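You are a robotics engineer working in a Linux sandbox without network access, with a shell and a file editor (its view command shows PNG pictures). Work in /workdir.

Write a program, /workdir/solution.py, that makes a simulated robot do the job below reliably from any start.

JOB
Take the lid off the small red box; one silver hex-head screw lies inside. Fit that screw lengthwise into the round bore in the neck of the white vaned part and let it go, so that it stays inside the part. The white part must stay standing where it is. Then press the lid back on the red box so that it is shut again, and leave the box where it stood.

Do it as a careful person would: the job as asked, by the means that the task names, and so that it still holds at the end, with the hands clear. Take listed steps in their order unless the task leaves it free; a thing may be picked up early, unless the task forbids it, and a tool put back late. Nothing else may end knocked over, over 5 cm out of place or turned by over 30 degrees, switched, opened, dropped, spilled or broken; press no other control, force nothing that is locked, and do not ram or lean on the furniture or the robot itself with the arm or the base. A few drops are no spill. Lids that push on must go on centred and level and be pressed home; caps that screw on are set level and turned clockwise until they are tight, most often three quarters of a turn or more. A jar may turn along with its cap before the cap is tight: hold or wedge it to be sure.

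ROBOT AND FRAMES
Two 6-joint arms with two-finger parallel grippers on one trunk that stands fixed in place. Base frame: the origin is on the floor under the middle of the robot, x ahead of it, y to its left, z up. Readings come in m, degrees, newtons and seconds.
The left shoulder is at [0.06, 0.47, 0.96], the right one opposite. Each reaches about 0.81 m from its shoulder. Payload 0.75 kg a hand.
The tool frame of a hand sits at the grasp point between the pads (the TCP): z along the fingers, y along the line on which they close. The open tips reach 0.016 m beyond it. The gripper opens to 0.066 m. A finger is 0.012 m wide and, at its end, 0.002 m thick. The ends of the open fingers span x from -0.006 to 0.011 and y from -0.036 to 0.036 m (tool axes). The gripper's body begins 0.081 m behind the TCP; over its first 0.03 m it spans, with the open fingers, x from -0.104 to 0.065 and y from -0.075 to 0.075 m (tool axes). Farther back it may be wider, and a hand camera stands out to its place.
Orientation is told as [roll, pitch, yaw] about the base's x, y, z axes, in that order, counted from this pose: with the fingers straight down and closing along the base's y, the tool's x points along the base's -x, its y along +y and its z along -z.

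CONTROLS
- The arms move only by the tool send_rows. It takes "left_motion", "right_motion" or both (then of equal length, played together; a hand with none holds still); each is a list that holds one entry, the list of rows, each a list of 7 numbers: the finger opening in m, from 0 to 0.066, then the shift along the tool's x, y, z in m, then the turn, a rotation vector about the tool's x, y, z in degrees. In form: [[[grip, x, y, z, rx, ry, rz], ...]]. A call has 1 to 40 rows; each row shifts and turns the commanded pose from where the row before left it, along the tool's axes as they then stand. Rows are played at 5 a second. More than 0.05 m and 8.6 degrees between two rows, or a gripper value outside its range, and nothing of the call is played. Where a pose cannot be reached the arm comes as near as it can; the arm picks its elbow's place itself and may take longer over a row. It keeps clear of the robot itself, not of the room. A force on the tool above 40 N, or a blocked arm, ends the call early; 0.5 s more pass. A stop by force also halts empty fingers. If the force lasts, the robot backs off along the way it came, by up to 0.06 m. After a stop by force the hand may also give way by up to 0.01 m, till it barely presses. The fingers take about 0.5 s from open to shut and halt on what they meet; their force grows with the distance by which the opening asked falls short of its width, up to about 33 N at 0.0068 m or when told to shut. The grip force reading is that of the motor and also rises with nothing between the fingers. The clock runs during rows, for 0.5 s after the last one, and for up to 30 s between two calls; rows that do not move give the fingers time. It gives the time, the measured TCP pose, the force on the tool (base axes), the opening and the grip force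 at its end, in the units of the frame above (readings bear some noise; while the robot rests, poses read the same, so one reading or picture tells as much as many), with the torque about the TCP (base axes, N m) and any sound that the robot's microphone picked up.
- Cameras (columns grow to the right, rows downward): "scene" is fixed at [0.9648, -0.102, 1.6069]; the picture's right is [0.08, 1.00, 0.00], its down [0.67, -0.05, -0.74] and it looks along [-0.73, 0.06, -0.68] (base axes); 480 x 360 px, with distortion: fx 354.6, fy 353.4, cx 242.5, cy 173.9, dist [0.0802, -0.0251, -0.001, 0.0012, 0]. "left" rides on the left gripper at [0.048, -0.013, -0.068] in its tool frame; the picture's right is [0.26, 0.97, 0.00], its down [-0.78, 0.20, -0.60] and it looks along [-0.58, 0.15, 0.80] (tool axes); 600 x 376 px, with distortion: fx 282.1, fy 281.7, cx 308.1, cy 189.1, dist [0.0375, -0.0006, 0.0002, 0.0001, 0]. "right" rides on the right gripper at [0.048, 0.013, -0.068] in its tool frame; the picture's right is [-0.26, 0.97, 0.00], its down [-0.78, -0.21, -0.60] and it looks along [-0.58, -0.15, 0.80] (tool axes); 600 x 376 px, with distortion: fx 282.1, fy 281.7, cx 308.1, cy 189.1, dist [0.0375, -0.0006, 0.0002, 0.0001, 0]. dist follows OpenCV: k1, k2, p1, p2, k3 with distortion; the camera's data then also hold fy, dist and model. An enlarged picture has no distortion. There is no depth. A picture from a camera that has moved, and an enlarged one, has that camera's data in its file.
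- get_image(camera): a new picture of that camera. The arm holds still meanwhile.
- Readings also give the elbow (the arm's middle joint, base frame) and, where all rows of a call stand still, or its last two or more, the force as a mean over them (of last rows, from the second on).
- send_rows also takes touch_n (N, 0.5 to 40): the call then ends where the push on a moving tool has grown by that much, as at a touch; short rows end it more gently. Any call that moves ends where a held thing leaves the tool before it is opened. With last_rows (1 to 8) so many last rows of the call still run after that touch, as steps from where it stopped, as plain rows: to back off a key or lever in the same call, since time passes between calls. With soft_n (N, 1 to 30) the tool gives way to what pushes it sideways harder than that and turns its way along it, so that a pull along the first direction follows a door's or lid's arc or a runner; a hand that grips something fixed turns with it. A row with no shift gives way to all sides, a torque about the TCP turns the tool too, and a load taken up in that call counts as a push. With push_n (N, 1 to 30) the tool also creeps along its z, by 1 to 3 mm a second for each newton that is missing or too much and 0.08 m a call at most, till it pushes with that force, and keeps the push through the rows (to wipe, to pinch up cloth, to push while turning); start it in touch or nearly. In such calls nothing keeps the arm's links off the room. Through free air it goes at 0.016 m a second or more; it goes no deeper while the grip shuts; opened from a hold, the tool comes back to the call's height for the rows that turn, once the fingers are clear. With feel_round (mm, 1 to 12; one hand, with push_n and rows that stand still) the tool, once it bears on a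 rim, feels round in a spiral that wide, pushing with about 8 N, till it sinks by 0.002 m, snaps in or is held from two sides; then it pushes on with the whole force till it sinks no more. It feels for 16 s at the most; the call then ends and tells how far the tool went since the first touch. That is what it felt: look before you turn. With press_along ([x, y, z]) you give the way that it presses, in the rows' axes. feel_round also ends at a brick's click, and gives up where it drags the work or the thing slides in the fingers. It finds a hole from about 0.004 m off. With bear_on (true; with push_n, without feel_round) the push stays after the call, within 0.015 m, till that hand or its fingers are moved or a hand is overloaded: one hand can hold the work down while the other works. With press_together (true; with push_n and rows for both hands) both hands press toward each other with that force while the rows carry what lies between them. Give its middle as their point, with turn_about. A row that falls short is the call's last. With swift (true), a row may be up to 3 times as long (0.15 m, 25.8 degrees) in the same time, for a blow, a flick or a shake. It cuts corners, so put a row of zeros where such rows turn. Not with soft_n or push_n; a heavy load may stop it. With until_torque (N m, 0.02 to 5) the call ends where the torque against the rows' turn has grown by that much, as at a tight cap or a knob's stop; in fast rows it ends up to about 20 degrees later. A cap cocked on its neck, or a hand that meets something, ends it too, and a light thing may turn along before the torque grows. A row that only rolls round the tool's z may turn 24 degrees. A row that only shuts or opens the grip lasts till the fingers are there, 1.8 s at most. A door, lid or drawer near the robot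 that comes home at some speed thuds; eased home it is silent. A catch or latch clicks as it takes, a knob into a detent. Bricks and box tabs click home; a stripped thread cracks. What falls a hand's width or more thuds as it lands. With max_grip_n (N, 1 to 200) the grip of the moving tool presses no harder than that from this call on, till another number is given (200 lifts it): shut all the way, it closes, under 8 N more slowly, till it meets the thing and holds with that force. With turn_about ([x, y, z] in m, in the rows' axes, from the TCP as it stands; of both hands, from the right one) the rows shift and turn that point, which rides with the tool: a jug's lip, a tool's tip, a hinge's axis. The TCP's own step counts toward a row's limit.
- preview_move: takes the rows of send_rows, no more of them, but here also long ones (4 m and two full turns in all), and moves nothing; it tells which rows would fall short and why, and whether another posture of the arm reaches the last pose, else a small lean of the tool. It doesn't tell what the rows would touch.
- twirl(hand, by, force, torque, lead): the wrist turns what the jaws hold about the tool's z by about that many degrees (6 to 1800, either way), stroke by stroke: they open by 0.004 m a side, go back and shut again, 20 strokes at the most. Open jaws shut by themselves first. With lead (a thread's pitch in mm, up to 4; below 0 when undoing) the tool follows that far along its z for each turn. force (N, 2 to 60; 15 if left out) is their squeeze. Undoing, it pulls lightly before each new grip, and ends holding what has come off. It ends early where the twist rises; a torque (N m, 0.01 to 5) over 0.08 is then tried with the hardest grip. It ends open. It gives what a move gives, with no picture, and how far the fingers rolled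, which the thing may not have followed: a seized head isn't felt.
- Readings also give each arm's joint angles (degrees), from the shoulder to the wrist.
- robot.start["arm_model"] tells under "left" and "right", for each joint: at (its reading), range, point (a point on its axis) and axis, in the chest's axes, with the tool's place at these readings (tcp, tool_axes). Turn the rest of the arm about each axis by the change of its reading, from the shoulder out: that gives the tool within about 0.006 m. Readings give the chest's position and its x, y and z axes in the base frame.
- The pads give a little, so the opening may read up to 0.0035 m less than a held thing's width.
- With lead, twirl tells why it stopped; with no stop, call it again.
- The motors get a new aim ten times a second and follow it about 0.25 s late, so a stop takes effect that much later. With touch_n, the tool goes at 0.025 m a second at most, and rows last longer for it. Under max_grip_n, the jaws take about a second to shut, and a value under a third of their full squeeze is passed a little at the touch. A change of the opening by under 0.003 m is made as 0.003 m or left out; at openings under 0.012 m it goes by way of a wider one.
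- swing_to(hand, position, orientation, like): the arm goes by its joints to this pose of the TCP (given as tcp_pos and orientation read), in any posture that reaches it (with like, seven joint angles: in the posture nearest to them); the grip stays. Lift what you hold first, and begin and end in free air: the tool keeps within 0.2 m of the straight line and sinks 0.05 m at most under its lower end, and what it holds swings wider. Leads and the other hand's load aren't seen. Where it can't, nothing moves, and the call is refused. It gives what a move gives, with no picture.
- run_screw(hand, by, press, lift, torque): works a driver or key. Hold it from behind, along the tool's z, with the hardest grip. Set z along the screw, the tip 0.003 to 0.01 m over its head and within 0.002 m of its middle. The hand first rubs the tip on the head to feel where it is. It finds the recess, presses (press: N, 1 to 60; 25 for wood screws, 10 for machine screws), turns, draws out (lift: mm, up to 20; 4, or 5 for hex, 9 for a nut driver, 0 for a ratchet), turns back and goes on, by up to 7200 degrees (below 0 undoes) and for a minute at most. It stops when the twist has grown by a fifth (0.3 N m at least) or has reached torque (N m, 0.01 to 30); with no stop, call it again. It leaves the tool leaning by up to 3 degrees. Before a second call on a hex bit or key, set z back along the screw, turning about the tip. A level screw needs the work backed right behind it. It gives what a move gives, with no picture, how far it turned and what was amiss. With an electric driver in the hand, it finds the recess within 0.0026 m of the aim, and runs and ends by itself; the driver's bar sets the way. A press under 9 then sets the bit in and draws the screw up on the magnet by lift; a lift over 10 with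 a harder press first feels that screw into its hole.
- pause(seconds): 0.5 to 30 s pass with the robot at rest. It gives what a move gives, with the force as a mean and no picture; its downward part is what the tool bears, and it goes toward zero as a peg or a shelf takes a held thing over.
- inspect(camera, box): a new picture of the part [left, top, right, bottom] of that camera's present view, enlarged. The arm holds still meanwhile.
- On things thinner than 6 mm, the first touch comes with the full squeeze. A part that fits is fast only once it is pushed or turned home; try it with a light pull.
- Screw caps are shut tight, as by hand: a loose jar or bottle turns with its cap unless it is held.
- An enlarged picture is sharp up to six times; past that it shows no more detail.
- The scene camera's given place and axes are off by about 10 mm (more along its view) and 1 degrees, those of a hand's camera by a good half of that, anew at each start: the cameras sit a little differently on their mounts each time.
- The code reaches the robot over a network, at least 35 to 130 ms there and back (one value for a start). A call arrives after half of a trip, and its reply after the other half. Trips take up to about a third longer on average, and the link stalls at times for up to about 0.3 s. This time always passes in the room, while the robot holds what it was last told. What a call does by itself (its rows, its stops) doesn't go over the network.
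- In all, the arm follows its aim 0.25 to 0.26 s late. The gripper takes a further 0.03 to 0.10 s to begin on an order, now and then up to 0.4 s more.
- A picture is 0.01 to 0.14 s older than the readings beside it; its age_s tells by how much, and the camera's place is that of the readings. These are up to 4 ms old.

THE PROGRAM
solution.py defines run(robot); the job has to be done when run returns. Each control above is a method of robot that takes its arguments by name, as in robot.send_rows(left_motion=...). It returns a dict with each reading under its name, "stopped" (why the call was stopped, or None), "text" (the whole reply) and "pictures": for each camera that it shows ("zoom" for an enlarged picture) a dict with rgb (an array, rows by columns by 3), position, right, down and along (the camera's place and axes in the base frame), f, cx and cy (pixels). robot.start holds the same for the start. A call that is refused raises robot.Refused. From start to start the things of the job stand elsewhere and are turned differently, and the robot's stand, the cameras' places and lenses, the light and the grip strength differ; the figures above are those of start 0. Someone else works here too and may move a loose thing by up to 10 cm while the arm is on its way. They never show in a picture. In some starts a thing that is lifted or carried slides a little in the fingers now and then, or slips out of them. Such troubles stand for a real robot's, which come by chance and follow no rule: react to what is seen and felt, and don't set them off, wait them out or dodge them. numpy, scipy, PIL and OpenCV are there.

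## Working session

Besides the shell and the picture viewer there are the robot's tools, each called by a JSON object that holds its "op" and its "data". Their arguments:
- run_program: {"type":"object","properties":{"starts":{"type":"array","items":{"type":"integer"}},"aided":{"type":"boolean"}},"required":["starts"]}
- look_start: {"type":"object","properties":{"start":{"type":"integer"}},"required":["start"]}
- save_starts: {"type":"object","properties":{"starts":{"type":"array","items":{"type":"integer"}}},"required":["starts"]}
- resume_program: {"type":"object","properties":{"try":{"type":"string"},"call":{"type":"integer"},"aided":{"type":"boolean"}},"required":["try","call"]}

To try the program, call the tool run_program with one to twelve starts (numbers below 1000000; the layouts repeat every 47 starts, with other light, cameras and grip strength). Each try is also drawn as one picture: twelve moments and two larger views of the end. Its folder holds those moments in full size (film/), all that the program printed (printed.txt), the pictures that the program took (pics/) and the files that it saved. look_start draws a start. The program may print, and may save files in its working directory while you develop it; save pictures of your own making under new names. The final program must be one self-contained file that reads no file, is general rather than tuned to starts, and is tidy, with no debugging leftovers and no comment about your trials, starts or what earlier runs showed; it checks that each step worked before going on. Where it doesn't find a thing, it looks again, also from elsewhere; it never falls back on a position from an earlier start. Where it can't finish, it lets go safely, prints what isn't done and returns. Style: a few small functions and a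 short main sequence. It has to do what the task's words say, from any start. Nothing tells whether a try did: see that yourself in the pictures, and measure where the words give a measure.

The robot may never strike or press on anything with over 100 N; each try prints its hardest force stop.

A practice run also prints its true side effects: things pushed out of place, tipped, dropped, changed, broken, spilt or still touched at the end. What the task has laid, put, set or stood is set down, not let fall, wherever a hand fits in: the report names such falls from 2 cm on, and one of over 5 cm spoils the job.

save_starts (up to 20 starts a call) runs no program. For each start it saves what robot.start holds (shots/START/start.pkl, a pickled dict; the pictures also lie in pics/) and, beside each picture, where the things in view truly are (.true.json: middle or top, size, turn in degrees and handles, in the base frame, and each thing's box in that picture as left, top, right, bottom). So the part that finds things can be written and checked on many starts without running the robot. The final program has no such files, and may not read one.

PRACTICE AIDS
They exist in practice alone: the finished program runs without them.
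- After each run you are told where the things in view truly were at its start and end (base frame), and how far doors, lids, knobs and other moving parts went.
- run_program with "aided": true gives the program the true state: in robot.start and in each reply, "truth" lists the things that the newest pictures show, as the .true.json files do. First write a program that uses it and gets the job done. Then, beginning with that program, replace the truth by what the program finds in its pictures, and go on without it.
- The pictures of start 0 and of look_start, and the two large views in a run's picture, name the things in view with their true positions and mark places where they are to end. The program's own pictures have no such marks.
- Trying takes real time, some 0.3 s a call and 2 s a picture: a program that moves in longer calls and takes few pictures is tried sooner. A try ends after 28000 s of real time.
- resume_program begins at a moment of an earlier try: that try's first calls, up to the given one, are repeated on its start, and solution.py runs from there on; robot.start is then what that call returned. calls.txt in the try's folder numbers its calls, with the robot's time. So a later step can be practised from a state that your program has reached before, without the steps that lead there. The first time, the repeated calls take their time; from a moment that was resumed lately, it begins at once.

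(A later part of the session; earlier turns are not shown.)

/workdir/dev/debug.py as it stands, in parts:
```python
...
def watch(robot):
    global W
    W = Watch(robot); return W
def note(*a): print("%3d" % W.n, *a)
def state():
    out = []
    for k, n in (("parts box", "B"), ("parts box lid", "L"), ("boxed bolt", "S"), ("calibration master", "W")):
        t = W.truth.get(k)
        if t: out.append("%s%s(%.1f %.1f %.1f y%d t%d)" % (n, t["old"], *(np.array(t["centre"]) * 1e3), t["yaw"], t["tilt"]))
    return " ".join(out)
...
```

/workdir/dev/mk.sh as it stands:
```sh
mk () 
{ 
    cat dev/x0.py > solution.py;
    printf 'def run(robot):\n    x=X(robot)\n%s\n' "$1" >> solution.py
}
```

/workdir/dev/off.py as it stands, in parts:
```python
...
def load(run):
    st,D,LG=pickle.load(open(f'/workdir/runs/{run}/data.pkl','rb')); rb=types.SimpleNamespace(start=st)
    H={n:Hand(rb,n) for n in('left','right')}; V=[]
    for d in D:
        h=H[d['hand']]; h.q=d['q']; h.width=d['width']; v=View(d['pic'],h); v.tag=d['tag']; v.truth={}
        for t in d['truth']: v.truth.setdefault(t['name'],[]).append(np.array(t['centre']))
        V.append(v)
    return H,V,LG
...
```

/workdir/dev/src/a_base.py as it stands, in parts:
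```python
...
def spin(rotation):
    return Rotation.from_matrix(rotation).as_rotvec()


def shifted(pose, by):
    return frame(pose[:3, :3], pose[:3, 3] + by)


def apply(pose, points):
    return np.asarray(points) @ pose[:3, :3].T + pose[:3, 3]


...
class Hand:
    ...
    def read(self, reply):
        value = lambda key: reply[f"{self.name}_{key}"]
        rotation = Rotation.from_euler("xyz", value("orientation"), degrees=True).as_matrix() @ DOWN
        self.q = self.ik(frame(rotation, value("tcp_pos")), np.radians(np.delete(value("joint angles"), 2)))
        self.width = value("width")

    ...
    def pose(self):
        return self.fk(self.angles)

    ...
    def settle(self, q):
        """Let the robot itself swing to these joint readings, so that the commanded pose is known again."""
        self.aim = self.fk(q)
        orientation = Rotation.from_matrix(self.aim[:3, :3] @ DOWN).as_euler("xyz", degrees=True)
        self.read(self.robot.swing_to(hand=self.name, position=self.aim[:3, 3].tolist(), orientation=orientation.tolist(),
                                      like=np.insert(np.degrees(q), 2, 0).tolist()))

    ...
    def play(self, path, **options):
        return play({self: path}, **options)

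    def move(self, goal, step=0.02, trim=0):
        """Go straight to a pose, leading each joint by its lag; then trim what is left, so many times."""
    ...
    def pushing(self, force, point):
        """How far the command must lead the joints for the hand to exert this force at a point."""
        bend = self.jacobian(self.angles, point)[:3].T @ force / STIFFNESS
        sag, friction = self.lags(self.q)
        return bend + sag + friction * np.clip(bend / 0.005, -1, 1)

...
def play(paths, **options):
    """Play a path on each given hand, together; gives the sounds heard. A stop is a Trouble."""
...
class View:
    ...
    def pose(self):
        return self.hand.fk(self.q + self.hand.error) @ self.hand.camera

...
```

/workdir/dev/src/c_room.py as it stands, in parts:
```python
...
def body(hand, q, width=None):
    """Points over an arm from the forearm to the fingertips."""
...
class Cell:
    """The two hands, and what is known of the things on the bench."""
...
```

{"op": "resume_program", "data": {"try": "025_start1", "call": 63, "aided": true}}

```text
start 1: the program ran to its end; ended at 192 s after 5 calls; force stops 0; side effects: red box/cap is still touched; picture: runs/037_start1/film.png
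truly, at the start (base frame, m): parts box middle [0.38, -0.11, 0.802], turned -90.0 degrees; calibration master middle [0.433, 0.131, 0.86], turned 160.0 degrees; parts box lid middle [0.38, -0.11, 0.835], turned -90.0 degrees; wing nut middle [0.32, 0.24, 0.79], turned -90.0 degrees; swirler casting middle [0.56, -0.135, 0.86], turned 170.0 degrees; swirler casting middle [0.57, 0.005, 0.86], turned -170.0 degrees
truly, at the end (base frame, m): parts box middle [0.391, -0.12, 0.802], turned -82.0 degrees; calibration master middle [0.433, 0.131, 0.86], turned 160.0 degrees; parts box lid middle [0.387, -0.115, 0.841], turned -87.0 degrees; swirler casting middle [0.56, -0.135, 0.86], turned 170.0 degrees; swirler casting middle [0.57, 0.005, 0.86], turned -170.0 degrees; wing nut middle [0.32, 0.24, 0.79], turned -90.0 degrees; blue component rack middle [0.735, -0.185, 0.83], turned -90.0 degrees; swirler casting middle [0.735, -0.308, 0.864], turned 180.0 degrees
 l (0, -3, 0) r (0, 3, 0) |L [ 2.1 -2.   3.2] [-3.4 16.3 -4.7] |R [ 0.7 -2.   0.2] [-11.4 -19.8  -2.2] box(383 -115 805 y-90 t1) lid(383 -114 838 y-90 t1) [] 
 l (0, -3, 0) r (0, 3, 0) |L [ 3.8 -2.9  4.5] [-6.4 20.4 -2.7] |R [ 3.5 -2.5  1.7] [-13.  -24.8  -0.6] box(386 -115 806 y-90 t1) lid(386 -115 839 y-90 t1) [] 
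 l (0, 0, -3) r (0, 0, 0) |L [ 4.8 -4.   6. ] [-7.3 23.9  2.5] |R [ 4.7 -3.5  1.8] [-11.1 -25.1   0.3] box(388 -117 806 y-90 t1) lid(387 -116 839 y-90 t1) [] 
 l (0, 0, -3) r (0, 0, 0) |L [ 5.2 -4.5  6.7] [-5.1 19.   3.7] |R [ 5.1 -3.8  1.8] [-10.3 -23.8   0.1] box(388 -117 806 y-90 t1) lid(388 -116 839 y-90 t1) [] 
 l (0, 0, -3) r (0, 0, 0) |L [ 4.  -7.2  7.6] [-7.5 19.6  5.3] |R [ 5.9 -2.7  3. ] [ -4.5 -16.6   1.9] box(391 -120 802 y-82 t0) lid(387 -115 841 y-87 t1) ['heard: pop']
```

```bash
cd /workdir; . dev/mk.sh; mk "    for i in range(2):
        if x.go(r=(0,3,0),l=(0,-3,0),n=2): return
    for i in range(10):
        if x.go(r=(0,0,2),n=2): break"
```

```text
(no output)
```

{"op": "resume_program", "data": {"try": "025_start1", "call": 63, "aided": true}}

```text
start 1: the program ran to its end; ended at 196 s after 9 calls; force stops 0; side effects: red box is still touched; red box/cap is still touched; boxed bolt does not stay where it was left; red box does not stay where it was left; picture: runs/038_start1/film.png
truly, at the start (base frame, m): parts box middle [0.38, -0.11, 0.802], turned -90.0 degrees; calibration master middle [0.433, 0.131, 0.86], turned 160.0 degrees; parts box lid middle [0.38, -0.11, 0.835], turned -90.0 degrees; wing nut middle [0.32, 0.24, 0.79], turned -90.0 degrees; swirler casting middle [0.56, -0.135, 0.86], turned 170.0 degrees; swirler casting middle [0.57, 0.005, 0.86], turned -170.0 degrees
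truly, at the end (base frame, m): parts box middle [0.388, -0.12, 0.808], turned -84.0 degrees; calibration master middle [0.433, 0.131, 0.86], turned 160.0 degrees; parts box lid middle [0.388, -0.115, 0.843], turned -91.0 degrees; swirler casting middle [0.56, -0.135, 0.86], turned 170.0 degrees; swirler casting middle [0.57, 0.005, 0.86], turned -170.0 degrees; wing nut middle [0.32, 0.24, 0.79], turned -90.0 degrees; blue component rack middle [0.735, -0.185, 0.83], turned -90.0 degrees; swirler casting middle [0.735, -0.308, 0.864], turned 180.0 degrees
 l (0, -3, 0) r (0, 3, 0) |L [ 2.1 -2.   3.2] [-3.4 16.3 -4.7] |R [ 0.7 -2.   0.2] [-11.4 -19.8  -2.2] box(383 -115 805 y-90 t1) lid(383 -114 838 y-90 t1) [] 
 l (0, -3, 0) r (0, 3, 0) |L [ 3.8 -2.9  4.5] [-6.4 20.4 -2.7] |R [ 3.5 -2.5  1.7] [-13.  -24.8  -0.6] box(386 -115 806 y-90 t1) lid(386 -115 839 y-90 t1) [] 
 l (0, 0, 0) r (0, 0, 2) |L [ 4.  -3.2  5. ] [-5.  20.6 -2.9] |R [ 4.3 -3.1  1.8] [ -9.4 -21.3  -0.6] box(387 -116 806 y-90 t1) lid(387 -115 839 y-90 t1) [] 
 l (0, 0, 0) r (0, 0, 2) |L [ 4.2 -3.6  5.4] [-4.6 17.5 -3. ] |R [ 4.1 -3.   2.7] [-11.5 -24.2  -1.7] box(387 -116 807 y-90 t1) lid(387 -115 840 y-90 t1) [] 
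 l (0, 0, 0) r (0, 0, 2) |L [ 4.4 -3.8  5.9] [-4.2 17.7 -2.8] |R [ 4.  -3.3  2.9] [ -4.6 -16.9  -1.8] box(387 -116 807 y-90 t2) lid(387 -116 840 y-90 t2) [] 
 l (0, 0, 0) r (0, 0, 2) |L [ 4.4 -4.1  6.4] [-2.6 15.7 -2.6] |R [ 3.8 -3.5  3.2] [ -9.  -19.9  -3.2] box(387 -117 808 y-90 t2) lid(387 -116 840 y-90 t2) [] 
 l (0, 0, 0) r (0, 0, 2) |L [ 4.5 -4.5  6.8] [-2.  14.8 -3.5] |R [ 3.7 -3.8  3.6] [ -6.8 -18.5  -4.2] box(386 -117 808 y-90 t2) lid(386 -116 841 y-90 t2) [] 
 l (0, 0, 0) r (0, 0, 2) |L [ 4.5 -5.   7.1] [-2.2 14.1 -3.4] |R [ 3.2 -4.2  3.9] [ -4.9 -14.9  -4.1] box(386 -118 808 y-90 t2) lid(386 -117 841 y-90 t2) [] 
 l (0, 0, 0) r (0, 0, 2) |L [ 2.6 -6.4  7.4] [-2.2 12.6 -3.1] |R [ 4.4 -2.9  6.5] [ -4.1 -14.8  -0.1] box(388 -120 808 y-84 t6) lid(388 -115 843 y-91 t5) ['heard: pop']
```

```bash
cd /workdir; . dev/mk.sh; mk "    for i in range(5):
        if x.go(r=(0,3,0),l=(0,-3,0),n=2): return
    for i in range(10):
        if x.go(r=(0,0,2),n=2): break"
```

```text
(no output)
```

{"op": "resume_program", "data": {"try": "025_start1", "call": 63, "aided": true}}

```text
start 1: the program ran to its end; ended at 189 s after 3 calls; force stops 0; side effects: red box is still touched; red box/cap is still touched; picture: runs/039_start1/film.png
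truly, at the start (base frame, m): parts box middle [0.38, -0.11, 0.802], turned -90.0 degrees; calibration master middle [0.433, 0.131, 0.86], turned 160.0 degrees; parts box lid middle [0.38, -0.11, 0.835], turned -90.0 degrees; wing nut middle [0.32, 0.24, 0.79], turned -90.0 degrees; swirler casting middle [0.56, -0.135, 0.86], turned 170.0 degrees; swirler casting middle [0.57, 0.005, 0.86], turned -170.0 degrees
truly, at the end (base frame, m): parts box middle [0.394, -0.119, 0.805], turned -82.0 degrees; calibration master middle [0.433, 0.131, 0.86], turned 160.0 degrees; parts box lid middle [0.393, -0.116, 0.839], turned -90.0 degrees; swirler casting middle [0.56, -0.135, 0.86], turned 170.0 degrees; swirler casting middle [0.57, 0.005, 0.86], turned -170.0 degrees; wing nut middle [0.32, 0.24, 0.79], turned -90.0 degrees; blue component rack middle [0.735, -0.185, 0.83], turned -90.0 degrees; swirler casting middle [0.735, -0.308, 0.864], turned 180.0 degrees
 l (0, -3, 0) r (0, 3, 0) |L [ 2.1 -2.   3.2] [-3.4 16.3 -4.7] |R [ 0.7 -2.   0.2] [-11.4 -19.8  -2.2] box(383 -115 805 y-90 t1) lid(383 -114 838 y-90 t1) [] 
 l (0, -3, 0) r (0, 3, 0) |L [ 3.8 -2.9  4.5] [-6.4 20.4 -2.7] |R [ 3.5 -2.5  1.7] [-13.  -24.8  -0.6] box(386 -115 806 y-90 t1) lid(386 -115 839 y-90 t1) [] 
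 l (0, -3, 0) r (0, 3, 0) |L [ 6.1 -6.5  8. ] [-4.8 19.5  1.3] |R [10.5 -3.7  1.7] [  2.4 -13.    4.6] box(394 -119 805 y-82 t2) lid(393 -116 839 y-90 t2) ['heard: pop']
```

```bash
cd /workdir; . dev/mk.sh; mk "    if x.go(r=(0,3,0),l=(0,-3,0),n=2): return
    for i in range(8):
        if x.go(rr=(0,0,-1),n=2): break"
```

```text
(no output)
```

{"op": "resume_program", "data": {"try": "025_start1", "call": 63, "aided": true}}

```text
start 1: the program ran to its end; ended at 196 s after 9 calls; force stops 0; side effects: red box is still touched; red box/cap is still touched; picture: runs/040_start1/film.png
truly, at the start (base frame, m): parts box middle [0.38, -0.11, 0.802], turned -90.0 degrees; calibration master middle [0.433, 0.131, 0.86], turned 160.0 degrees; parts box lid middle [0.38, -0.11, 0.835], turned -90.0 degrees; wing nut middle [0.32, 0.24, 0.79], turned -90.0 degrees; swirler casting middle [0.56, -0.135, 0.86], turned 170.0 degrees; swirler casting middle [0.57, 0.005, 0.86], turned -170.0 degrees
truly, at the end (base frame, m): parts box middle [0.387, -0.116, 0.805], turned -97.0 degrees; calibration master middle [0.433, 0.131, 0.86], turned 160.0 degrees; parts box lid middle [0.387, -0.115, 0.837], turned -97.0 degrees; swirler casting middle [0.56, -0.135, 0.86], turned 170.0 degrees; swirler casting middle [0.57, 0.005, 0.86], turned -170.0 degrees; wing nut middle [0.32, 0.24, 0.79], turned -90.0 degrees; blue component rack middle [0.735, -0.185, 0.83], turned -90.0 degrees; swirler casting middle [0.735, -0.308, 0.864], turned 180.0 degrees
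 l (0, -3, 0) r (0, 3, 0) |L [ 2.1 -2.   3.2] [-3.4 16.2 -4.7] |R [ 0.7 -2.   0.2] [-11.4 -19.8  -2.2] box(383 -115 805 y-90 t1) lid(383 -114 838 y-90 t1) [] 
 l (0, 0, 0) r (0, 0, 0) rot (0, 0, 0) (0, 0, -1) |L [ 2.3 -2.3  3.7] [-3.5 13.7 -5.2] |R [ 1.9 -2.3  0.9] [-11.6 -20.   -1.5] box(385 -115 806 y-90 t1) lid(385 -115 838 y-90 t1) [] 
 l (0, 0, 0) r (0, 0, 0) rot (0, 0, 0) (0, 0, -1) |L [ 2.6 -2.6  4.2] [-2.2 13.7 -5.7] |R [ 2.7 -2.5  1.1] [ -9.9 -19.3  -0.6] box(385 -115 806 y-91 t1) lid(385 -115 839 y-91 t1) [] 
 l (0, 0, 0) r (0, 0, 0) rot (0, 0, 0) (0, 0, -1) |L [ 2.9 -2.7  4.5] [-2.1 12.  -5.2] |R [ 3.  -2.7  1. ] [ -6.  -16.7   1. ] box(386 -115 806 y-92 t1) lid(386 -115 838 y-92 t1) [] 
 l (0, 0, 0) r (0, 0, 0) rot (0, 0, 0) (0, 0, -1) |L [ 3.3 -2.8  4.9] [-1.9 12.5 -5. ] |R [ 3.2 -2.9  0.9] [ -2.6 -12.1   1.8] box(386 -116 805 y-93 t1) lid(386 -115 838 y-93 t1) [] 
 l (0, 0, 0) r (0, 0, 0) rot (0, 0, 0) (0, 0, -1) |L [ 3.7 -2.7  5.4] [-0.2 11.1 -4.6] |R [ 3.2 -3.2  0.8] [ -4.2 -12.1   1.8] box(386 -116 805 y-94 t1) lid(386 -115 838 y-94 t1) [] 
 l (0, 0, 0) r (0, 0, 0) rot (0, 0, 0) (0, 0, -1) |L [ 4.2 -2.6  5.7] [-1.1 11.5 -4.9] |R [ 3.2 -3.3  0.7] [ -7.  -16.5   1.2] box(386 -116 805 y-95 t1) lid(386 -115 838 y-95 t1) [] 
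 l (0, 0, 0) r (0, 0, 0) rot (0, 0, 0) (0, 0, -1) |L [ 4.9 -2.2  6. ] [ 1.  10.8 -4. ] |R [ 4.1 -3.3  0.1] [ 3.1 -6.5  4. ] box(387 -116 805 y-96 t1) lid(387 -115 838 y-96 t1) [] 
 l (0, 0, 0) r (0, 0, 0) rot (0, 0, 0) (0, 0, -1) |L [ 5.3 -2.1  6.3] [ 0.9  9.8 -3.8] |R [ 4.  -3.4 -0.1] [ -5.7 -15.2   0.3] box(387 -116 805 y-97 t1) lid(387 -115 837 y-97 t1) []
```

```bash
cd /workdir; . dev/mk.sh; mk "    if x.go(r=(0,3,0),l=(0,-3,0),n=2): return
    for i in range(8):
        if x.go(rr=(0,0,1),n=2): break"
```

```text
(no output)
```

{"op": "resume_program", "data": {"try": "025_start1", "call": 63, "aided": true}}

```text
start 1: the program ran to its end; ended at 196 s after 9 calls; force stops 0; side effects: red box is still touched; red box/cap is still touched; picture: runs/041_start1/film.png
truly, at the start (base frame, m): parts box middle [0.38, -0.11, 0.802], turned -90.0 degrees; calibration master middle [0.433, 0.131, 0.86], turned 160.0 degrees; parts box lid middle [0.38, -0.11, 0.835], turned -90.0 degrees; wing nut middle [0.32, 0.24, 0.79], turned -90.0 degrees; swirler casting middle [0.56, -0.135, 0.86], turned 170.0 degrees; swirler casting middle [0.57, 0.005, 0.86], turned -170.0 degrees
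truly, at the end (base frame, m): parts box middle [0.387, -0.117, 0.805], turned -82.0 degrees; calibration master middle [0.433, 0.131, 0.86], turned 160.0 degrees; parts box lid middle [0.387, -0.116, 0.838], turned -82.0 degrees; swirler casting middle [0.56, -0.135, 0.86], turned 170.0 degrees; swirler casting middle [0.57, 0.005, 0.86], turned -170.0 degrees; wing nut middle [0.32, 0.24, 0.79], turned -90.0 degrees; blue component rack middle [0.735, -0.185, 0.83], turned -90.0 degrees
 l (0, -3, 0) r (0, 3, 0) |L [ 2.1 -2.   3.2] [-3.4 16.3 -4.7] |R [ 0.7 -2.   0.2] [-11.4 -19.8  -2.2] box(383 -115 805 y-90 t1) lid(383 -114 838 y-90 t1) [] 
 l (0, 0, 0) r (0, 0, 0) rot (0, 0, 0) (0, 0, 1) |L [ 2.3 -2.4  3.7] [-3.5 13.9 -5.2] |R [ 1.2 -2.2  0.3] [ -2.7 -10.8   1.2] box(384 -115 805 y-89 t1) lid(384 -114 838 y-89 t1) [] 
 l (0, 0, 0) r (0, 0, 0) rot (0, 0, 0) (0, 0, 1) |L [ 2.2 -3.   4.2] [-2.5 14.5 -5.4] |R [ 2.6 -2.7  1.1] [ -9.1 -19.5  -0.1] box(385 -115 806 y-88 t1) lid(385 -115 839 y-88 t1) [] 
 l (0, 0, 0) r (0, 0, 0) rot (0, 0, 0) (0, 0, 1) |L [ 2.2 -3.4  4.7] [-2.4 12.1 -4.8] |R [ 3.3 -2.5  1.2] [ -4.9 -11.7   1.5] box(386 -116 806 y-87 t1) lid(386 -115 839 y-87 t1) [] 
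 l (0, 0, 0) r (0, 0, 0) rot (0, 0, 0) (0, 0, 1) |L [ 2.4 -3.4  5.2] [-2.  12.5 -4.6] |R [ 3.4 -2.7  1.1] [ 0.2 -7.8  2. ] box(386 -116 806 y-86 t1) lid(386 -115 838 y-86 t1) [] 
 l (0, 0, 0) r (0, 0, 0) rot (0, 0, 0) (0, 0, 1) |L [ 2.4 -3.6  5.6] [-0.8 10.5 -4.7] |R [ 3.5 -2.8  0.9] [-0.1 -8.2  1.9] box(386 -116 805 y-85 t1) lid(386 -115 838 y-85 t1) [] 
 l (0, 0, 0) r (0, 0, 0) rot (0, 0, 0) (0, 0, 1) |L [ 2.5 -3.9  5.7] [-2.  10.4 -4.9] |R [ 3.6 -3.   0.8] [ 1.  -7.7  3.5] box(386 -116 805 y-84 t1) lid(386 -116 838 y-84 t1) [] 
 l (0, 0, 0) r (0, 0, 0) rot (0, 0, 0) (0, 0, 1) |L [ 2.1 -4.5  6.4] [-1.4 10.  -4.9] |R [ 3.7 -3.4  0.7] [ -3.9 -12.5   0.1] box(387 -117 805 y-83 t1) lid(387 -116 838 y-83 t1) [] 
 l (0, 0, 0) r (0, 0, 0) rot (0, 0, 0) (0, 0, 1) |L [ 2.1 -4.6  6.7] [-1.5  9.5 -4.2] |R [ 3.9 -3.4  0.6] [ -3.4 -12.9   0.4] box(387 -117 805 y-82 t1) lid(387 -116 838 y-82 t1) []
```

```bash
cd /workdir; python3 - <<'EOF'
import cv2,glob,numpy as np
fs=sorted(glob.glob('runs/035_start1/pics/*_left.png'))
ims=[cv2.resize(cv2.convertScaleAbs(cv2.imread(f)[30:210,130:430],alpha=2.0),None,fx=2,fy=2,interpolation=cv2.INTER_CUBIC) for f in [fs[0],fs[4],fs[6],fs[7]]]
cv2.imwrite('dev/v.png',np.vstack([np.hstack(ims[:2]),np.hstack(ims[2:])]))
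EOF
```

```text
(no output)
```

View /workdir/dev/v.png

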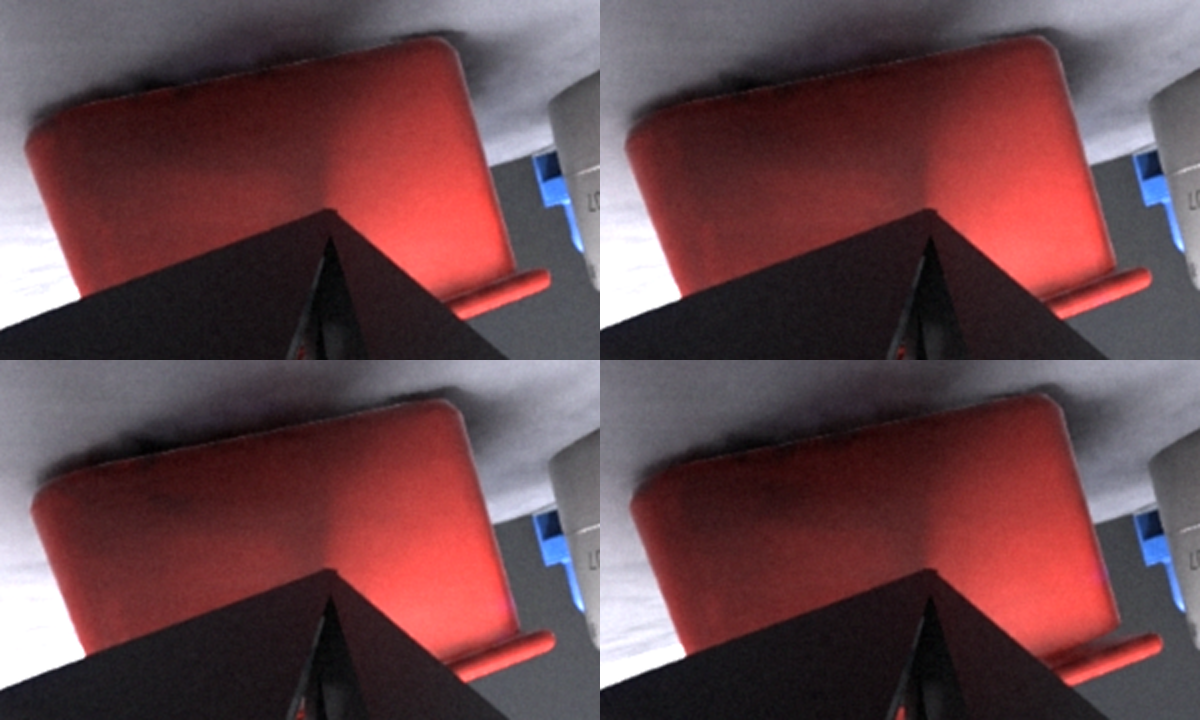

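```bash
cd /workdir; cat > dev/rs.py <<'EOF'
# build a resume experiment: python3 dev/rs.py START body.py
import sys,pickle,glob,numpy as np
s=pickle.load(open('/workdir/shots/%s/start.pkl'%sys.argv[1],'rb'))
def lit(o):
    if isinstance(o,dict): return {k:lit(v) for k,v in o.items() if k not in('rgb','text','truth')}
    if isinstance(o,np.ndarray): return o.tolist()
    if isinstance(o,(list,tuple)): return [lit(v) for v in o]
    if isinstance(o,np.generic): return o.item()
    return o
src=''.join(open(f).read() for f in sorted(glob.glob('/workdir/dev/src/[a-s]_*.py')))+open('/workdir/dev/debug.py').read()
src+='\nS0=%r\n'%lit(s)+'''
def resumed(robot, grips=(0,0), settle=True):
    now=dict(robot.start); w=watch(robot); w.start=S0; cell=Cell(w); w.start=now
    for h,g in zip(cell.hands,grips):
        h.read(now); h.grip=g; h.aim=h.fk(h.q)
        if settle: h.settle(h.q)
    return cell
'''+open(sys.argv[2]).read()
open('/workdir/solution.py','w').write(src)
EOF
cat > dev/t.py <<'EOF'
E=-0.025
def run(robot):
    cell=resumed(robot); B,A=cell.hands
    a0,b0=A.pose,B.pose
    B.move(shifted(b0,0.010*Y),0.005); A.move(a0,0.004,trim=1)
    B.move(shifted(b0,0.010*Y+E*X),0.005,trim=1)
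    B.move(shifted(b0,0.002*Y+E*X),0.004,trim=1); note('at',state())
    rest={h:h.q for h in cell.hands}; point=apply(B.pose,TIP); a1=A.pose
    for push in (2,3,4,5,6,7,8,10,12):
        force=-push*Y
        heard=play({h:np.linspace(h.command,rest[h]+h.pushing(s*force,point),3)[1:] for h,s in ((A,-1),(B,1))})
        note(push,heard,(apply(B.pose,TIP)-point)*1e3,(A.pose-a1)[:3,3]*1e3,state())
        if 'pop' in heard: break
EOF
python3 dev/rs.py 1 dev/t.py
```

```text
(no output)
```

{"op": "resume_program", "data": {"try": "025_start1", "call": 63, "aided": true}}

```text
start 1: the program ran to its end; ended at 202 s after 17 calls; force stops 0; side effects: red box is still touched; red box/cap is still touched; picture: runs/042_start1/film.png
truly, at the start (base frame, m): parts box middle [0.38, -0.11, 0.802], turned -90.0 degrees; calibration master middle [0.433, 0.131, 0.86], turned 160.0 degrees; parts box lid middle [0.38, -0.11, 0.835], turned -90.0 degrees; wing nut middle [0.32, 0.24, 0.79], turned -90.0 degrees; swirler casting middle [0.56, -0.135, 0.86], turned 170.0 degrees; swirler casting middle [0.57, 0.005, 0.86], turned -170.0 degrees
truly, at the end (base frame, m): parts box middle [0.389, -0.11, 0.805], turned -86.0 degrees; calibration master middle [0.433, 0.131, 0.86], turned 160.0 degrees; parts box lid middle [0.389, -0.11, 0.838], turned -87.0 degrees; swirler casting middle [0.56, -0.135, 0.86], turned 170.0 degrees; swirler casting middle [0.57, 0.005, 0.86], turned -170.0 degrees; wing nut middle [0.32, 0.24, 0.79], turned -90.0 degrees; blue component rack middle [0.735, -0.185, 0.83], turned -90.0 degrees; swirler casting middle [0.735, -0.308, 0.864], turned 180.0 degrees
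  8 at B(381.0 -112.0 803.0 y-90 t0) L(381.0 -112.0 836.0 y-90 t0) W(433.0 131.0 860.0 y160 t0)
  9 2  [ 0.2 -0.1  0.2] [ 0.2  1.9 -0.1] B(382.0 -110.0 803.0 y-90 t0) L(382.0 -110.0 836.0 y-90 t0) W(433.0 131.0 860.0 y160 t0)
 10 3  [ 0.2 -1.   1. ] [ 1.1  1.3 -0.1] B(383.0 -110.0 803.0 y-89 t0) L(382.0 -110.0 836.0 y-89 t0) W(433.0 131.0 860.0 y160 t0)
 11 4  [ 0.1 -1.6  1.5] [1.9 1.3 0.7] B(383.0 -110.0 803.0 y-89 t0) L(383.0 -110.0 836.0 y-89 t0) W(433.0 131.0 860.0 y160 t0)
 12 5  [ 1.4 -1.3  2.7] [3.6 1.2 1.1] B(385.0 -110.0 804.0 y-89 t1) L(385.0 -110.0 837.0 y-89 t1) W(433.0 131.0 860.0 y160 t0)
 13 6  [ 2.2 -1.4  3. ] [4.3 1.4 2.2] B(386.0 -110.0 805.0 y-89 t1) L(386.0 -110.0 838.0 y-89 t1) W(433.0 131.0 860.0 y160 t0)
 14 7  [ 3.  -1.4  3.7] [5.1 1.4 2.5] B(387.0 -110.0 805.0 y-89 t1) L(387.0 -110.0 838.0 y-89 t1) W(433.0 131.0 860.0 y160 t0)
 15 8  [ 3.8 -1.6  4.9] [5.5 1.3 2.8] B(387.0 -110.0 805.0 y-88 t1) L(387.0 -110.0 838.0 y-88 t1) W(433.0 131.0 860.0 y160 t0)
 16 10  [ 4.1 -1.8  5.3] [7.1 1.8 2.9] B(389.0 -110.0 805.0 y-88 t1) L(388.0 -109.0 838.0 y-88 t1) W(433.0 131.0 860.0 y160 t0)
 17 12  [ 3.5 -2.8  6.2] [8.  1.8 3.6] B(389.0 -110.0 805.0 y-86 t2) L(389.0 -110.0 838.0 y-87 t2) W(433.0 131.0 860.0 y160 t0)
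```

```bash
cd /workdir; sed -i 's/^E=.*/E=0.02/' dev/t.py; python3 dev/rs.py 1 dev/t.py
```

```text
(no output)
```

{"op": "resume_program", "data": {"try": "025_start1", "call": 63, "aided": true}}

```text
start 1: the program ran to its end; ended at 202 s after 17 calls; force stops 0; side effects: red box is still touched; red box/cap is still touched; picture: runs/043_start1/film.png
truly, at the start (base frame, m): parts box middle [0.38, -0.11, 0.802], turned -90.0 degrees; calibration master middle [0.433, 0.131, 0.86], turned 160.0 degrees; parts box lid middle [0.38, -0.11, 0.835], turned -90.0 degrees; wing nut middle [0.32, 0.24, 0.79], turned -90.0 degrees; swirler casting middle [0.56, -0.135, 0.86], turned 170.0 degrees; swirler casting middle [0.57, 0.005, 0.86], turned -170.0 degrees
truly, at the end (base frame, m): parts box middle [0.39, -0.11, 0.805], turned -91.0 degrees; calibration master middle [0.433, 0.131, 0.86], turned 160.0 degrees; parts box lid middle [0.389, -0.109, 0.838], turned -91.0 degrees; swirler casting middle [0.56, -0.135, 0.86], turned 170.0 degrees; swirler casting middle [0.57, 0.005, 0.86], turned -170.0 degrees; wing nut middle [0.32, 0.24, 0.79], turned -90.0 degrees; blue component rack middle [0.735, -0.185, 0.83], turned -90.0 degrees; swirler casting middle [0.735, -0.308, 0.864], turned 180.0 degrees
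  8 at B(381.0 -112.0 803.0 y-90 t0) L(381.0 -112.0 836.0 y-90 t0) W(433.0 131.0 860.0 y160 t0)
  9 2  [-0.5 -0.7  0.7] [ 0.   1.3 -0.1] B(382.0 -110.0 803.0 y-90 t0) L(381.0 -110.0 836.0 y-90 t0) W(433.0 131.0 860.0 y160 t0)
 10 3  [ 0.5 -1.2  1.6] [0.4 1.2 0.1] B(382.0 -110.0 803.0 y-90 t0) L(382.0 -110.0 836.0 y-90 t0) W(433.0 131.0 860.0 y160 t0)
 11 4  [ 1.1 -1.4  2.7] [2.  1.2 0.6] B(384.0 -110.0 803.0 y-90 t0) L(384.0 -110.0 836.0 y-90 t0) W(433.0 131.0 860.0 y160 t0)
 12 5  [ 1.1 -1.6  3. ] [2.8 0.9 1. ] B(385.0 -111.0 804.0 y-90 t1) L(384.0 -111.0 837.0 y-90 t1) W(433.0 131.0 860.0 y160 t0)
 13 6  [ 2.5 -1.   3.4] [4.6 1.1 2. ] B(387.0 -110.0 805.0 y-90 t1) L(386.0 -110.0 838.0 y-90 t1) W(433.0 131.0 860.0 y160 t0)
 14 7  [ 3.5 -0.1  3.5] [6.5 1.5 2.3] B(388.0 -109.0 805.0 y-90 t1) L(388.0 -110.0 838.0 y-90 t1) W(433.0 131.0 860.0 y160 t0)
 15 8  [ 4.  -0.7  4.5] [6.9 1.2 2.4] B(389.0 -110.0 805.0 y-90 t1) L(388.0 -110.0 838.0 y-90 t1) W(433.0 131.0 860.0 y160 t0)
 16 10  [ 5.5 -0.8  5.9] [6.9 1.1 2.7] B(389.0 -110.0 805.0 y-90 t1) L(388.0 -110.0 838.0 y-90 t1) W(433.0 131.0 860.0 y160 t0)
 17 12  [ 5.8 -0.6  6.6] [7.4 1.6 3.1] B(390.0 -110.0 805.0 y-91 t1) L(389.0 -109.0 838.0 y-91 t1) W(433.0 131.0 860.0 y160 t0)
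```

```bash
cd /workdir; sed -i 's/^E=.*/E=0.0/' dev/t.py; python3 dev/rs.py 1 dev/t.py
```

```text
(no output)
```

{"op": "resume_program", "data": {"try": "025_start1", "call": 63, "aided": true}}

```text
start 1: the program ran to its end; ended at 202 s after 17 calls; force stops 0; side effects: red box is still touched; red box/cap is still touched; picture: runs/044_start1/film.png
truly, at the start (base frame, m): parts box middle [0.38, -0.11, 0.802], turned -90.0 degrees; calibration master middle [0.433, 0.131, 0.86], turned 160.0 degrees; parts box lid middle [0.38, -0.11, 0.835], turned -90.0 degrees; wing nut middle [0.32, 0.24, 0.79], turned -90.0 degrees; swirler casting middle [0.56, -0.135, 0.86], turned 170.0 degrees; swirler casting middle [0.57, 0.005, 0.86], turned -170.0 degrees
truly, at the end (base frame, m): parts box middle [0.392, -0.11, 0.806], turned -89.0 degrees; calibration master middle [0.433, 0.131, 0.86], turned 160.0 degrees; parts box lid middle [0.391, -0.11, 0.839], turned -89.0 degrees; swirler casting middle [0.56, -0.135, 0.86], turned 170.0 degrees; swirler casting middle [0.57, 0.005, 0.86], turned -170.0 degrees; wing nut middle [0.32, 0.24, 0.79], turned -90.0 degrees; blue component rack middle [0.735, -0.185, 0.83], turned -90.0 degrees; swirler casting middle [0.735, -0.308, 0.864], turned 180.0 degrees
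  8 at B(381.0 -112.0 803.0 y-90 t0) L(381.0 -112.0 836.0 y-90 t0) W(433.0 131.0 860.0 y160 t0)
  9 2  [-0.3 -0.7  0.9] [-0.5  1.8  0. ] B(381.0 -110.0 803.0 y-90 t0) L(381.0 -110.0 836.0 y-90 t0) W(433.0 131.0 860.0 y160 t0)
 10 3  [-0.4 -1.1  1.3] [0.  1.6 0.2] B(382.0 -110.0 803.0 y-90 t0) L(382.0 -110.0 836.0 y-90 t0) W(433.0 131.0 860.0 y160 t0)
 11 4  [ 0.9 -1.4  2.7] [1.8 1.7 0.6] B(384.0 -110.0 803.0 y-90 t0) L(383.0 -110.0 836.0 y-90 t0) W(433.0 131.0 860.0 y160 t0)
 12 5  [ 1.4 -1.3  3. ] [3.9 1.5 1.6] B(386.0 -110.0 804.0 y-89 t1) L(385.0 -110.0 837.0 y-89 t1) W(433.0 131.0 860.0 y160 t0)
 13 6  [ 2.1 -1.4  3.2] [4.3 1.4 1.8] B(386.0 -110.0 804.0 y-89 t1) L(386.0 -110.0 837.0 y-89 t1) W(433.0 131.0 860.0 y160 t0)
 14 7  [ 2.4 -1.9  4.6] [5.1 1.  2. ] B(387.0 -110.0 805.0 y-89 t1) L(387.0 -110.0 838.0 y-89 t1) W(433.0 131.0 860.0 y160 t0)
 15 8  [ 3.9 -1.3  5. ] [7.3 1.2 2.8] B(389.0 -110.0 806.0 y-89 t1) L(389.0 -110.0 838.0 y-89 t1) W(433.0 131.0 860.0 y160 t0)
 16 10  [ 5.1 -1.3  6.7] [7.6 1.2 3.1] B(390.0 -110.0 806.0 y-89 t1) L(389.0 -110.0 839.0 y-89 t1) W(433.0 131.0 860.0 y160 t0)
 17 12  [ 5.5 -1.4  7.2] [9.  1.5 3.7] B(391.0 -110.0 806.0 y-89 t2) L(391.0 -110.0 839.0 y-89 t2) W(433.0 131.0 860.0 y160 t0)
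```

```bash
cd /workdir; cat > dev/t.py <<'EOF'
N=8
def run(robot):
    cell=resumed(robot); B,A=cell.hands
    a0,b0=A.pose,B.pose
    B.move(shifted(b0,0.010*Y),0.005); A.move(a0,0.004,trim=1)
    B.move(shifted(b0,0.002*Y),0.004,trim=1); note('at',state())
    rest={h:h.q for h in cell.hands}; point=apply(B.pose,TIP); a1=A.pose
    def show(*a): note(*a,(apply(B.pose,TIP)-point)*1e3,(A.pose-a1)[:3,3]*1e3,np.degrees(spin(A.pose[:3,:3]@a1[:3,:3].T)),state())
    for push in (N/2,N):
        force=-push*Y
        heard=play({h:np.linspace(h.command,rest[h]+h.pushing(s*force,point),3)[1:] for h,s in ((A,-1),(B,1))})
        show(push,heard)
        if 'pop' in heard: return
    for i in range(12):
        heard=A.play([A.ik(shifted(A.aim,0.002*Z),A.q)]); show('up',heard)
        if 'pop' in heard: return
EOF
python3 dev/rs.py 1 dev/t.py
```

```text
(no output)
```

{"op": "resume_program", "data": {"try": "025_start1", "call": 63, "aided": true}}

```text
start 1: the program ran to its end; ended at 202 s after 20 calls; force stops 0; side effects: red box was pushed out of place; red box is still touched; red box/cap is still touched; picture: runs/045_start1/film.png
truly, at the start (base frame, m): parts box middle [0.38, -0.11, 0.802], turned -90.0 degrees; calibration master middle [0.433, 0.131, 0.86], turned 160.0 degrees; parts box lid middle [0.38, -0.11, 0.835], turned -90.0 degrees; wing nut middle [0.32, 0.24, 0.79], turned -90.0 degrees; swirler casting middle [0.56, -0.135, 0.86], turned 170.0 degrees; swirler casting middle [0.57, 0.005, 0.86], turned -170.0 degrees
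truly, at the end (base frame, m): parts box middle [0.387, -0.115, 0.823], turned -87.0 degrees; calibration master middle [0.433, 0.131, 0.86], turned 160.0 degrees; parts box lid middle [0.387, -0.106, 0.854], turned -87.0 degrees; swirler casting middle [0.56, -0.135, 0.86], turned 170.0 degrees; swirler casting middle [0.57, 0.005, 0.86], turned -170.0 degrees; wing nut middle [0.32, 0.24, 0.79], turned -90.0 degrees; blue component rack middle [0.735, -0.185, 0.83], turned -90.0 degrees; swirler casting middle [0.735, -0.308, 0.864], turned 180.0 degrees
  6 at B(381.0 -112.0 803.0 y-90 t0) L(381.0 -112.0 836.0 y-90 t0) W(433.0 131.0 860.0 y160 t0)
  7 4.0  [ 0.2 -1.3  1.9] [1.6 0.9 0.7] [ 0.3 -0.2  0.2] B(383.0 -111.0 803.0 y-90 t0) L(383.0 -111.0 836.0 y-90 t0) W(433.0 131.0 860.0 y160 t0)
  8 8  [ 1.4 -0.9  2.8] [4.6 1.2 2.1] [ 0.6 -0.7  0.7] B(386.0 -110.0 805.0 y-89 t1) L(386.0 -110.0 838.0 y-89 t1) W(433.0 131.0 860.0 y160 t0)
  9 up  [ 1.4 -0.9  2.8] [5.3 0.6 2.3] [ 0.7 -0.8  0.6] B(387.0 -111.0 805.0 y-89 t1) L(387.0 -111.0 838.0 y-89 t1) W(433.0 131.0 860.0 y160 t0)
 10 up  [ 1.4 -0.9  2.8] [6.2 0.5 2.5] [ 0.6 -0.9  0.5] B(388.0 -111.0 805.0 y-89 t1) L(388.0 -111.0 838.0 y-89 t1) W(433.0 131.0 860.0 y160 t0)
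 11 up  [ 1.4 -0.9  2.8] [6.1 0.4 3.6] [ 0.5 -0.9  0.6] B(388.0 -111.0 806.0 y-89 t1) L(388.0 -111.0 839.0 y-89 t1) W(433.0 131.0 860.0 y160 t0)
 12 up  [ 1.4 -0.9  2.8] [5.9 0.4 4.8] [ 0.4 -0.8  0.5] B(388.0 -111.0 808.0 y-89 t1) L(388.0 -111.0 840.0 y-89 t1) W(433.0 131.0 860.0 y160 t0)
 13 up  [ 1.4 -0.9  2.8] [6.1 0.3 6. ] [ 0.3 -0.7  0.5] B(388.0 -112.0 809.0 y-89 t1) L(388.0 -111.0 841.0 y-89 t1) W(433.0 131.0 860.0 y160 t0)
 14 up  [ 1.4 -0.9  2.8] [6.  0.1 6.9] [ 0.2 -0.7  0.5] B(388.0 -112.0 810.0 y-89 t1) L(388.0 -111.0 842.0 y-89 t1) W(433.0 131.0 860.0 y160 t0)
 15 up  [ 1.4 -0.9  2.8] [ 6.4  5.3 19.7] [ 1.6 -1.3  0.4] B(387.0 -115.0 817.0 y-87 t15) L(387.0 -106.0 848.0 y-87 t15) W(433.0 131.0 860.0 y160 t0)
 16 up  [ 1.4 -0.9  2.8] [ 6.5  5.5 20.8] [ 1.5 -1.2  0.4] B(388.0 -115.0 818.0 y-87 t15) L(387.0 -106.0 850.0 y-87 t15) W(433.0 131.0 860.0 y160 t0)
 17 up  [ 1.4 -0.9  2.8] [ 6.4  5.5 21.1] [ 1.5 -1.2  0.4] B(388.0 -115.0 818.0 y-87 t15) L(387.0 -106.0 850.0 y-87 t15) W(433.0 131.0 860.0 y160 t0)
 18 up  [ 1.4 -0.9  2.8] [ 6.9  5.7 23. ] [ 1.5 -1.2  0.4] B(388.0 -115.0 820.0 y-87 t15) L(387.0 -106.0 852.0 y-87 t15) W(433.0 131.0 860.0 y160 t0)
 19 up  [ 1.4 -0.9  2.8] [ 6.3  5.9 24.3] [ 1.4 -1.   0.2] B(387.0 -115.0 821.0 y-87 t15) L(387.0 -106.0 853.0 y-87 t15) W(433.0 131.0 860.0 y160 t0)
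 20 up  [ 1.4 -0.9  2.8] [ 6.5  5.7 25.8] [ 1.4 -1.1  0.2] B(387.0 -115.0 823.0 y-87 t15) L(387.0 -106.0 854.0 y-87 t15) W(433.0 131.0 860.0 y160 t0)
```

```bash
cd /workdir; sed -i 's/^N=.*/N=4/' dev/t.py; python3 dev/rs.py 1 dev/t.py
```

```text
(no output)
```

{"op": "resume_program", "data": {"try": "025_start1", "call": 63, "aided": true}}

```text
start 1: the program ran to its end; ended at 201 s after 18 calls; force stops 0; side effects: red box was pushed out of place; red box is still touched; red box/cap is still touched; picture: runs/046_start1/film.png
truly, at the start (base frame, m): parts box middle [0.38, -0.11, 0.802], turned -90.0 degrees; calibration master middle [0.433, 0.131, 0.86], turned 160.0 degrees; parts box lid middle [0.38, -0.11, 0.835], turned -90.0 degrees; wing nut middle [0.32, 0.24, 0.79], turned -90.0 degrees; swirler casting middle [0.56, -0.135, 0.86], turned 170.0 degrees; swirler casting middle [0.57, 0.005, 0.86], turned -170.0 degrees
truly, at the end (base frame, m): parts box middle [0.382, -0.115, 0.812], turned -88.0 degrees; calibration master middle [0.433, 0.131, 0.86], turned 160.0 degrees; parts box lid middle [0.382, -0.108, 0.846], turned -89.0 degrees; swirler casting middle [0.56, -0.135, 0.86], turned 170.0 degrees; swirler casting middle [0.57, 0.005, 0.86], turned -170.0 degrees; wing nut middle [0.32, 0.24, 0.79], turned -90.0 degrees; blue component rack middle [0.735, -0.185, 0.83], turned -90.0 degrees; swirler casting middle [0.735, -0.308, 0.864], turned 180.0 degrees
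  5 at B(381.0 -112.0 803.0 y-90 t0) L(381.0 -112.0 836.0 y-90 t0) W(433.0 131.0 860.0 y160 t0)
  6 2.0  [-0.  -1.7  1.3] [ 0.6  0.5 -0. ] [ 0.2 -0.1 -0.1] B(382.0 -111.0 803.0 y-90 t0) L(382.0 -111.0 836.0 y-90 t0) W(433.0 131.0 860.0 y160 t0)
  7 4  [ 0.6 -1.3  1.7] [1.2 0.8 0.3] [ 0.3 -0.2  0.1] B(383.0 -111.0 803.0 y-90 t0) L(383.0 -111.0 836.0 y-90 t0) W(433.0 131.0 860.0 y160 t0)
  8 up  [ 0.6 -1.3  1.7] [1.5 0.8 0.6] [ 0.3 -0.3  0.1] B(383.0 -111.0 803.0 y-90 t0) L(383.0 -111.0 836.0 y-90 t0) W(433.0 131.0 860.0 y160 t0)
  9 up  [ 0.6 -1.3  1.7] [1.7 0.7 1.6] [ 0.2 -0.3  0.1] B(383.0 -111.0 804.0 y-90 t0) L(383.0 -111.0 837.0 y-90 t0) W(433.0 131.0 860.0 y160 t0)
 10 up  [ 0.6 -1.3  1.7] [2.  0.7 2.5] [ 0.2 -0.2  0.1] B(383.0 -111.0 805.0 y-90 t0) L(383.0 -111.0 838.0 y-90 t0) W(433.0 131.0 860.0 y160 t0)
 11 up  [ 0.6 -1.3  1.7] [1.8 0.7 3.5] [ 0.1 -0.2  0.1] B(383.0 -111.0 806.0 y-90 t0) L(383.0 -111.0 839.0 y-90 t0) W(433.0 131.0 860.0 y160 t0)
 12 up  [ 0.6 -1.3  1.7] [2.1 0.6 4.2] [-0.  -0.1  0.1] B(383.0 -111.0 807.0 y-90 t0) L(383.0 -111.0 840.0 y-90 t0) W(433.0 131.0 860.0 y160 t0)
 13 up  [ 0.6 -1.3  1.7] [1.9 0.1 5.3] [-0.  -0.   0.1] B(383.0 -111.0 808.0 y-90 t1) L(383.0 -111.0 841.0 y-90 t0) W(433.0 131.0 860.0 y160 t0)
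 14 up  [ 0.6 -1.3  1.7] [2.  0.2 6.1] [-0.1  0.   0.1] B(383.0 -111.0 809.0 y-90 t1) L(383.0 -111.0 842.0 y-90 t1) W(433.0 131.0 860.0 y160 t0)
 15 up  [ 0.6 -1.3  1.7] [2.  0.6 7.2] [-0.2  0.1  0.1] B(383.0 -112.0 810.0 y-90 t1) L(383.0 -111.0 843.0 y-90 t1) W(433.0 131.0 860.0 y160 t0)
 16 up  [ 0.6 -1.3  1.7] [2.  0.2 8.9] [-0.3  0.2  0.1] B(383.0 -112.0 812.0 y-90 t1) L(383.0 -111.0 844.0 y-90 t1) W(433.0 131.0 860.0 y160 t0)
 17 up  [ 0.6 -1.3  1.7] [ 0.9  3.3 16.7] [ 0.5 -0.3  0.2] B(382.0 -114.0 812.0 y-89 t10) L(382.0 -109.0 845.0 y-89 t10) W(433.0 131.0 860.0 y160 t0)
   TEXT 18 heard: pop
 18 up heard: pop [ 0.6 -1.3  1.7] [ 0.9  4.3 18.4] [ 0.8 -0.4  0.1] B(382.0 -115.0 812.0 y-88 t11) L(382.0 -108.0 846.0 y-89 t10) W(433.0 131.0 860.0 y160 t0)
```

```bash
cd /workdir; cat > dev/t.py <<'EOF'
N=8
def run(robot):
    cell=resumed(robot); B,A=cell.hands
    a0,b0=A.pose,B.pose
    B.move(shifted(b0,0.010*Y),0.005); A.move(shifted(a0,-0.003*Z),0.004,trim=1)
    B.move(shifted(b0,0.002*Y-0.002*Z),0.004,trim=1); note('at',state())
    rest={h:h.q for h in cell.hands}; point=apply(B.pose,TIP); a1=A.pose
    def show(*a): note(*a,(apply(B.pose,TIP)-point)*1e3,(A.pose-a1)[:3,3]*1e3,np.degrees(spin(A.pose[:3,:3]@a1[:3,:3].T)),state())
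    for push,a,b in [(N/2,-4,-1),(N,-6,-2)]+[(N,a,-2) for a in (-4,-2,-1,0,1,2,3,4,5,6)]:
        f={A:push*Y+a*Z,B:-push*Y+b*Z}
        heard=play({h:np.linspace(h.command,rest[h]+h.pushing(f[h],point),3)[1:] for h in f})
        show(push,a,b,heard)
        if 'pop' in heard: return
EOF
python3 dev/rs.py 1 dev/t.py
```

```text
(no output)
```

{"op": "resume_program", "data": {"try": "025_start1", "call": 63, "aided": true}}

```text
start 1: the program crashed; ended at 204 s after 19 calls; force stops 0; side effects: none; picture: runs/047_start1/film.png
truly, at the start (base frame, m): parts box middle [0.38, -0.11, 0.802], turned -90.0 degrees; calibration master middle [0.433, 0.131, 0.86], turned 160.0 degrees; parts box lid middle [0.38, -0.11, 0.835], turned -90.0 degrees; wing nut middle [0.32, 0.24, 0.79], turned -90.0 degrees; swirler casting middle [0.56, -0.135, 0.86], turned 170.0 degrees; swirler casting middle [0.57, 0.005, 0.86], turned -170.0 degrees
truly, at the end (base frame, m): parts box middle [0.404, -0.102, 0.821], turned -79.0 degrees; calibration master middle [0.433, 0.131, 0.86], turned 160.0 degrees; parts box lid middle [0.402, -0.09, 0.851], turned -79.0 degrees; swirler casting middle [0.56, -0.135, 0.86], turned 170.0 degrees; swirler casting middle [0.57, 0.005, 0.86], turned -170.0 degrees; wing nut middle [0.32, 0.24, 0.79], turned -90.0 degrees; blue component rack middle [0.735, -0.185, 0.83], turned -90.0 degrees; swirler casting middle [0.735, -0.308, 0.864], turned 180.0 degrees
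  7 at B(382.0 -111.0 802.0 y-90 t0) L(382.0 -111.0 835.0 y-90 t0) W(433.0 131.0 860.0 y160 t0)
  8 4.0 -4 -1  [0.5 0.  0.5] [0.3 0.4 0. ] [ 0.1 -0.1  0.1] B(382.0 -110.0 802.0 y-90 t0) L(382.0 -110.0 835.0 y-90 t0) W(433.0 131.0 860.0 y160 t0)
  9 8 -6 -2  [ 0.9 -0.1  1.1] [0.4 0.5 0.1] [ 0.2 -0.1  0.1] B(382.0 -110.0 802.0 y-90 t0) L(382.0 -110.0 835.0 y-90 t0) W(433.0 131.0 860.0 y160 t0)
 10 8 -4 -2  [ 1.7 -0.1  1.5] [0.7 0.4 0.2] [ 0.2 -0.2  0.1] B(383.0 -110.0 802.0 y-90 t0) L(383.0 -110.0 835.0 y-90 t0) W(433.0 131.0 860.0 y160 t0)
 11 8 -2 -2  [ 2.1 -0.1  1.7] [1.7 0.5 0.3] [ 0.2 -0.3  0.2] B(384.0 -110.0 803.0 y-89 t0) L(384.0 -110.0 835.0 y-89 t0) W(433.0 131.0 860.0 y160 t0)
 12 8 -1 -2  [ 2.6 -0.1  1.9] [3.6 0.2 0.6] [ 0.3 -0.6  0.4] B(386.0 -110.0 803.0 y-89 t0) L(386.0 -110.0 836.0 y-89 t0) W(433.0 131.0 860.0 y160 t0)
 13 8 0 -2  [ 2.8 -0.1  2. ] [ 4.5 -0.3  0.9] [ 0.4 -0.7  0.3] B(387.0 -110.0 803.0 y-89 t1) L(387.0 -111.0 836.0 y-89 t1) W(433.0 131.0 860.0 y160 t0)
 14 8 1 -2  [ 3.1 -0.2  2.1] [ 4.9 -0.3  1.3] [ 0.5 -0.8  0.4] B(387.0 -110.0 803.0 y-89 t1) L(387.0 -111.0 836.0 y-89 t1) W(433.0 131.0 860.0 y160 t0)
 15 8 2 -2  [ 3.1 -0.1  2. ] [ 6.  -0.2  1.5] [ 0.6 -0.9  0.3] B(389.0 -110.0 804.0 y-89 t1) L(388.0 -111.0 837.0 y-89 t1) W(433.0 131.0 860.0 y160 t0)
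 16 8 3 -2  [3.6 0.1 2.1] [7.1 0.1 2.6] [ 0.7 -1.   0.2] B(390.0 -110.0 805.0 y-89 t1) L(389.0 -110.0 838.0 y-89 t1) W(433.0 131.0 860.0 y160 t0)
 17 8 4 -2  [3.8 0.2 2.1] [7.4 0.2 3.1] [ 0.8 -1.1  0.4] B(390.0 -110.0 805.0 y-89 t1) L(390.0 -110.0 838.0 y-89 t1) W(433.0 131.0 860.0 y160 t0)
 18 8 5 -2  [4.1 0.3 2. ] [8.2 0.6 3.7] [ 0.8 -1.3  0.4] B(391.0 -110.0 806.0 y-89 t1) L(390.0 -110.0 839.0 y-89 t1) W(433.0 131.0 860.0 y160 t0)
   TEXT 19 stopped in row 2 (right hand): the held thing left the tool; the commanded pose is now the measured one
Traceback (most recent call last):
  File "solution.py", line 1258, in run
    heard=play({h:np.linspace(h.command,rest[h]+h.pushing(f[h],point),3)[1:] for h in f})
  File "solution.py", line 261, in play
    raise Trouble(reply["stopped"])
<run_path>.Trouble: stopped in row 2 (right hand): the held thing left the tool; the commanded pose is now the measured one
```

```bash
cd /workdir; . dev/mk.sh; mk "    for i in range(12):
        if x.go(r=(0,0,-2),l=(0,0,-2)): break"
```

```text
(no output)
```

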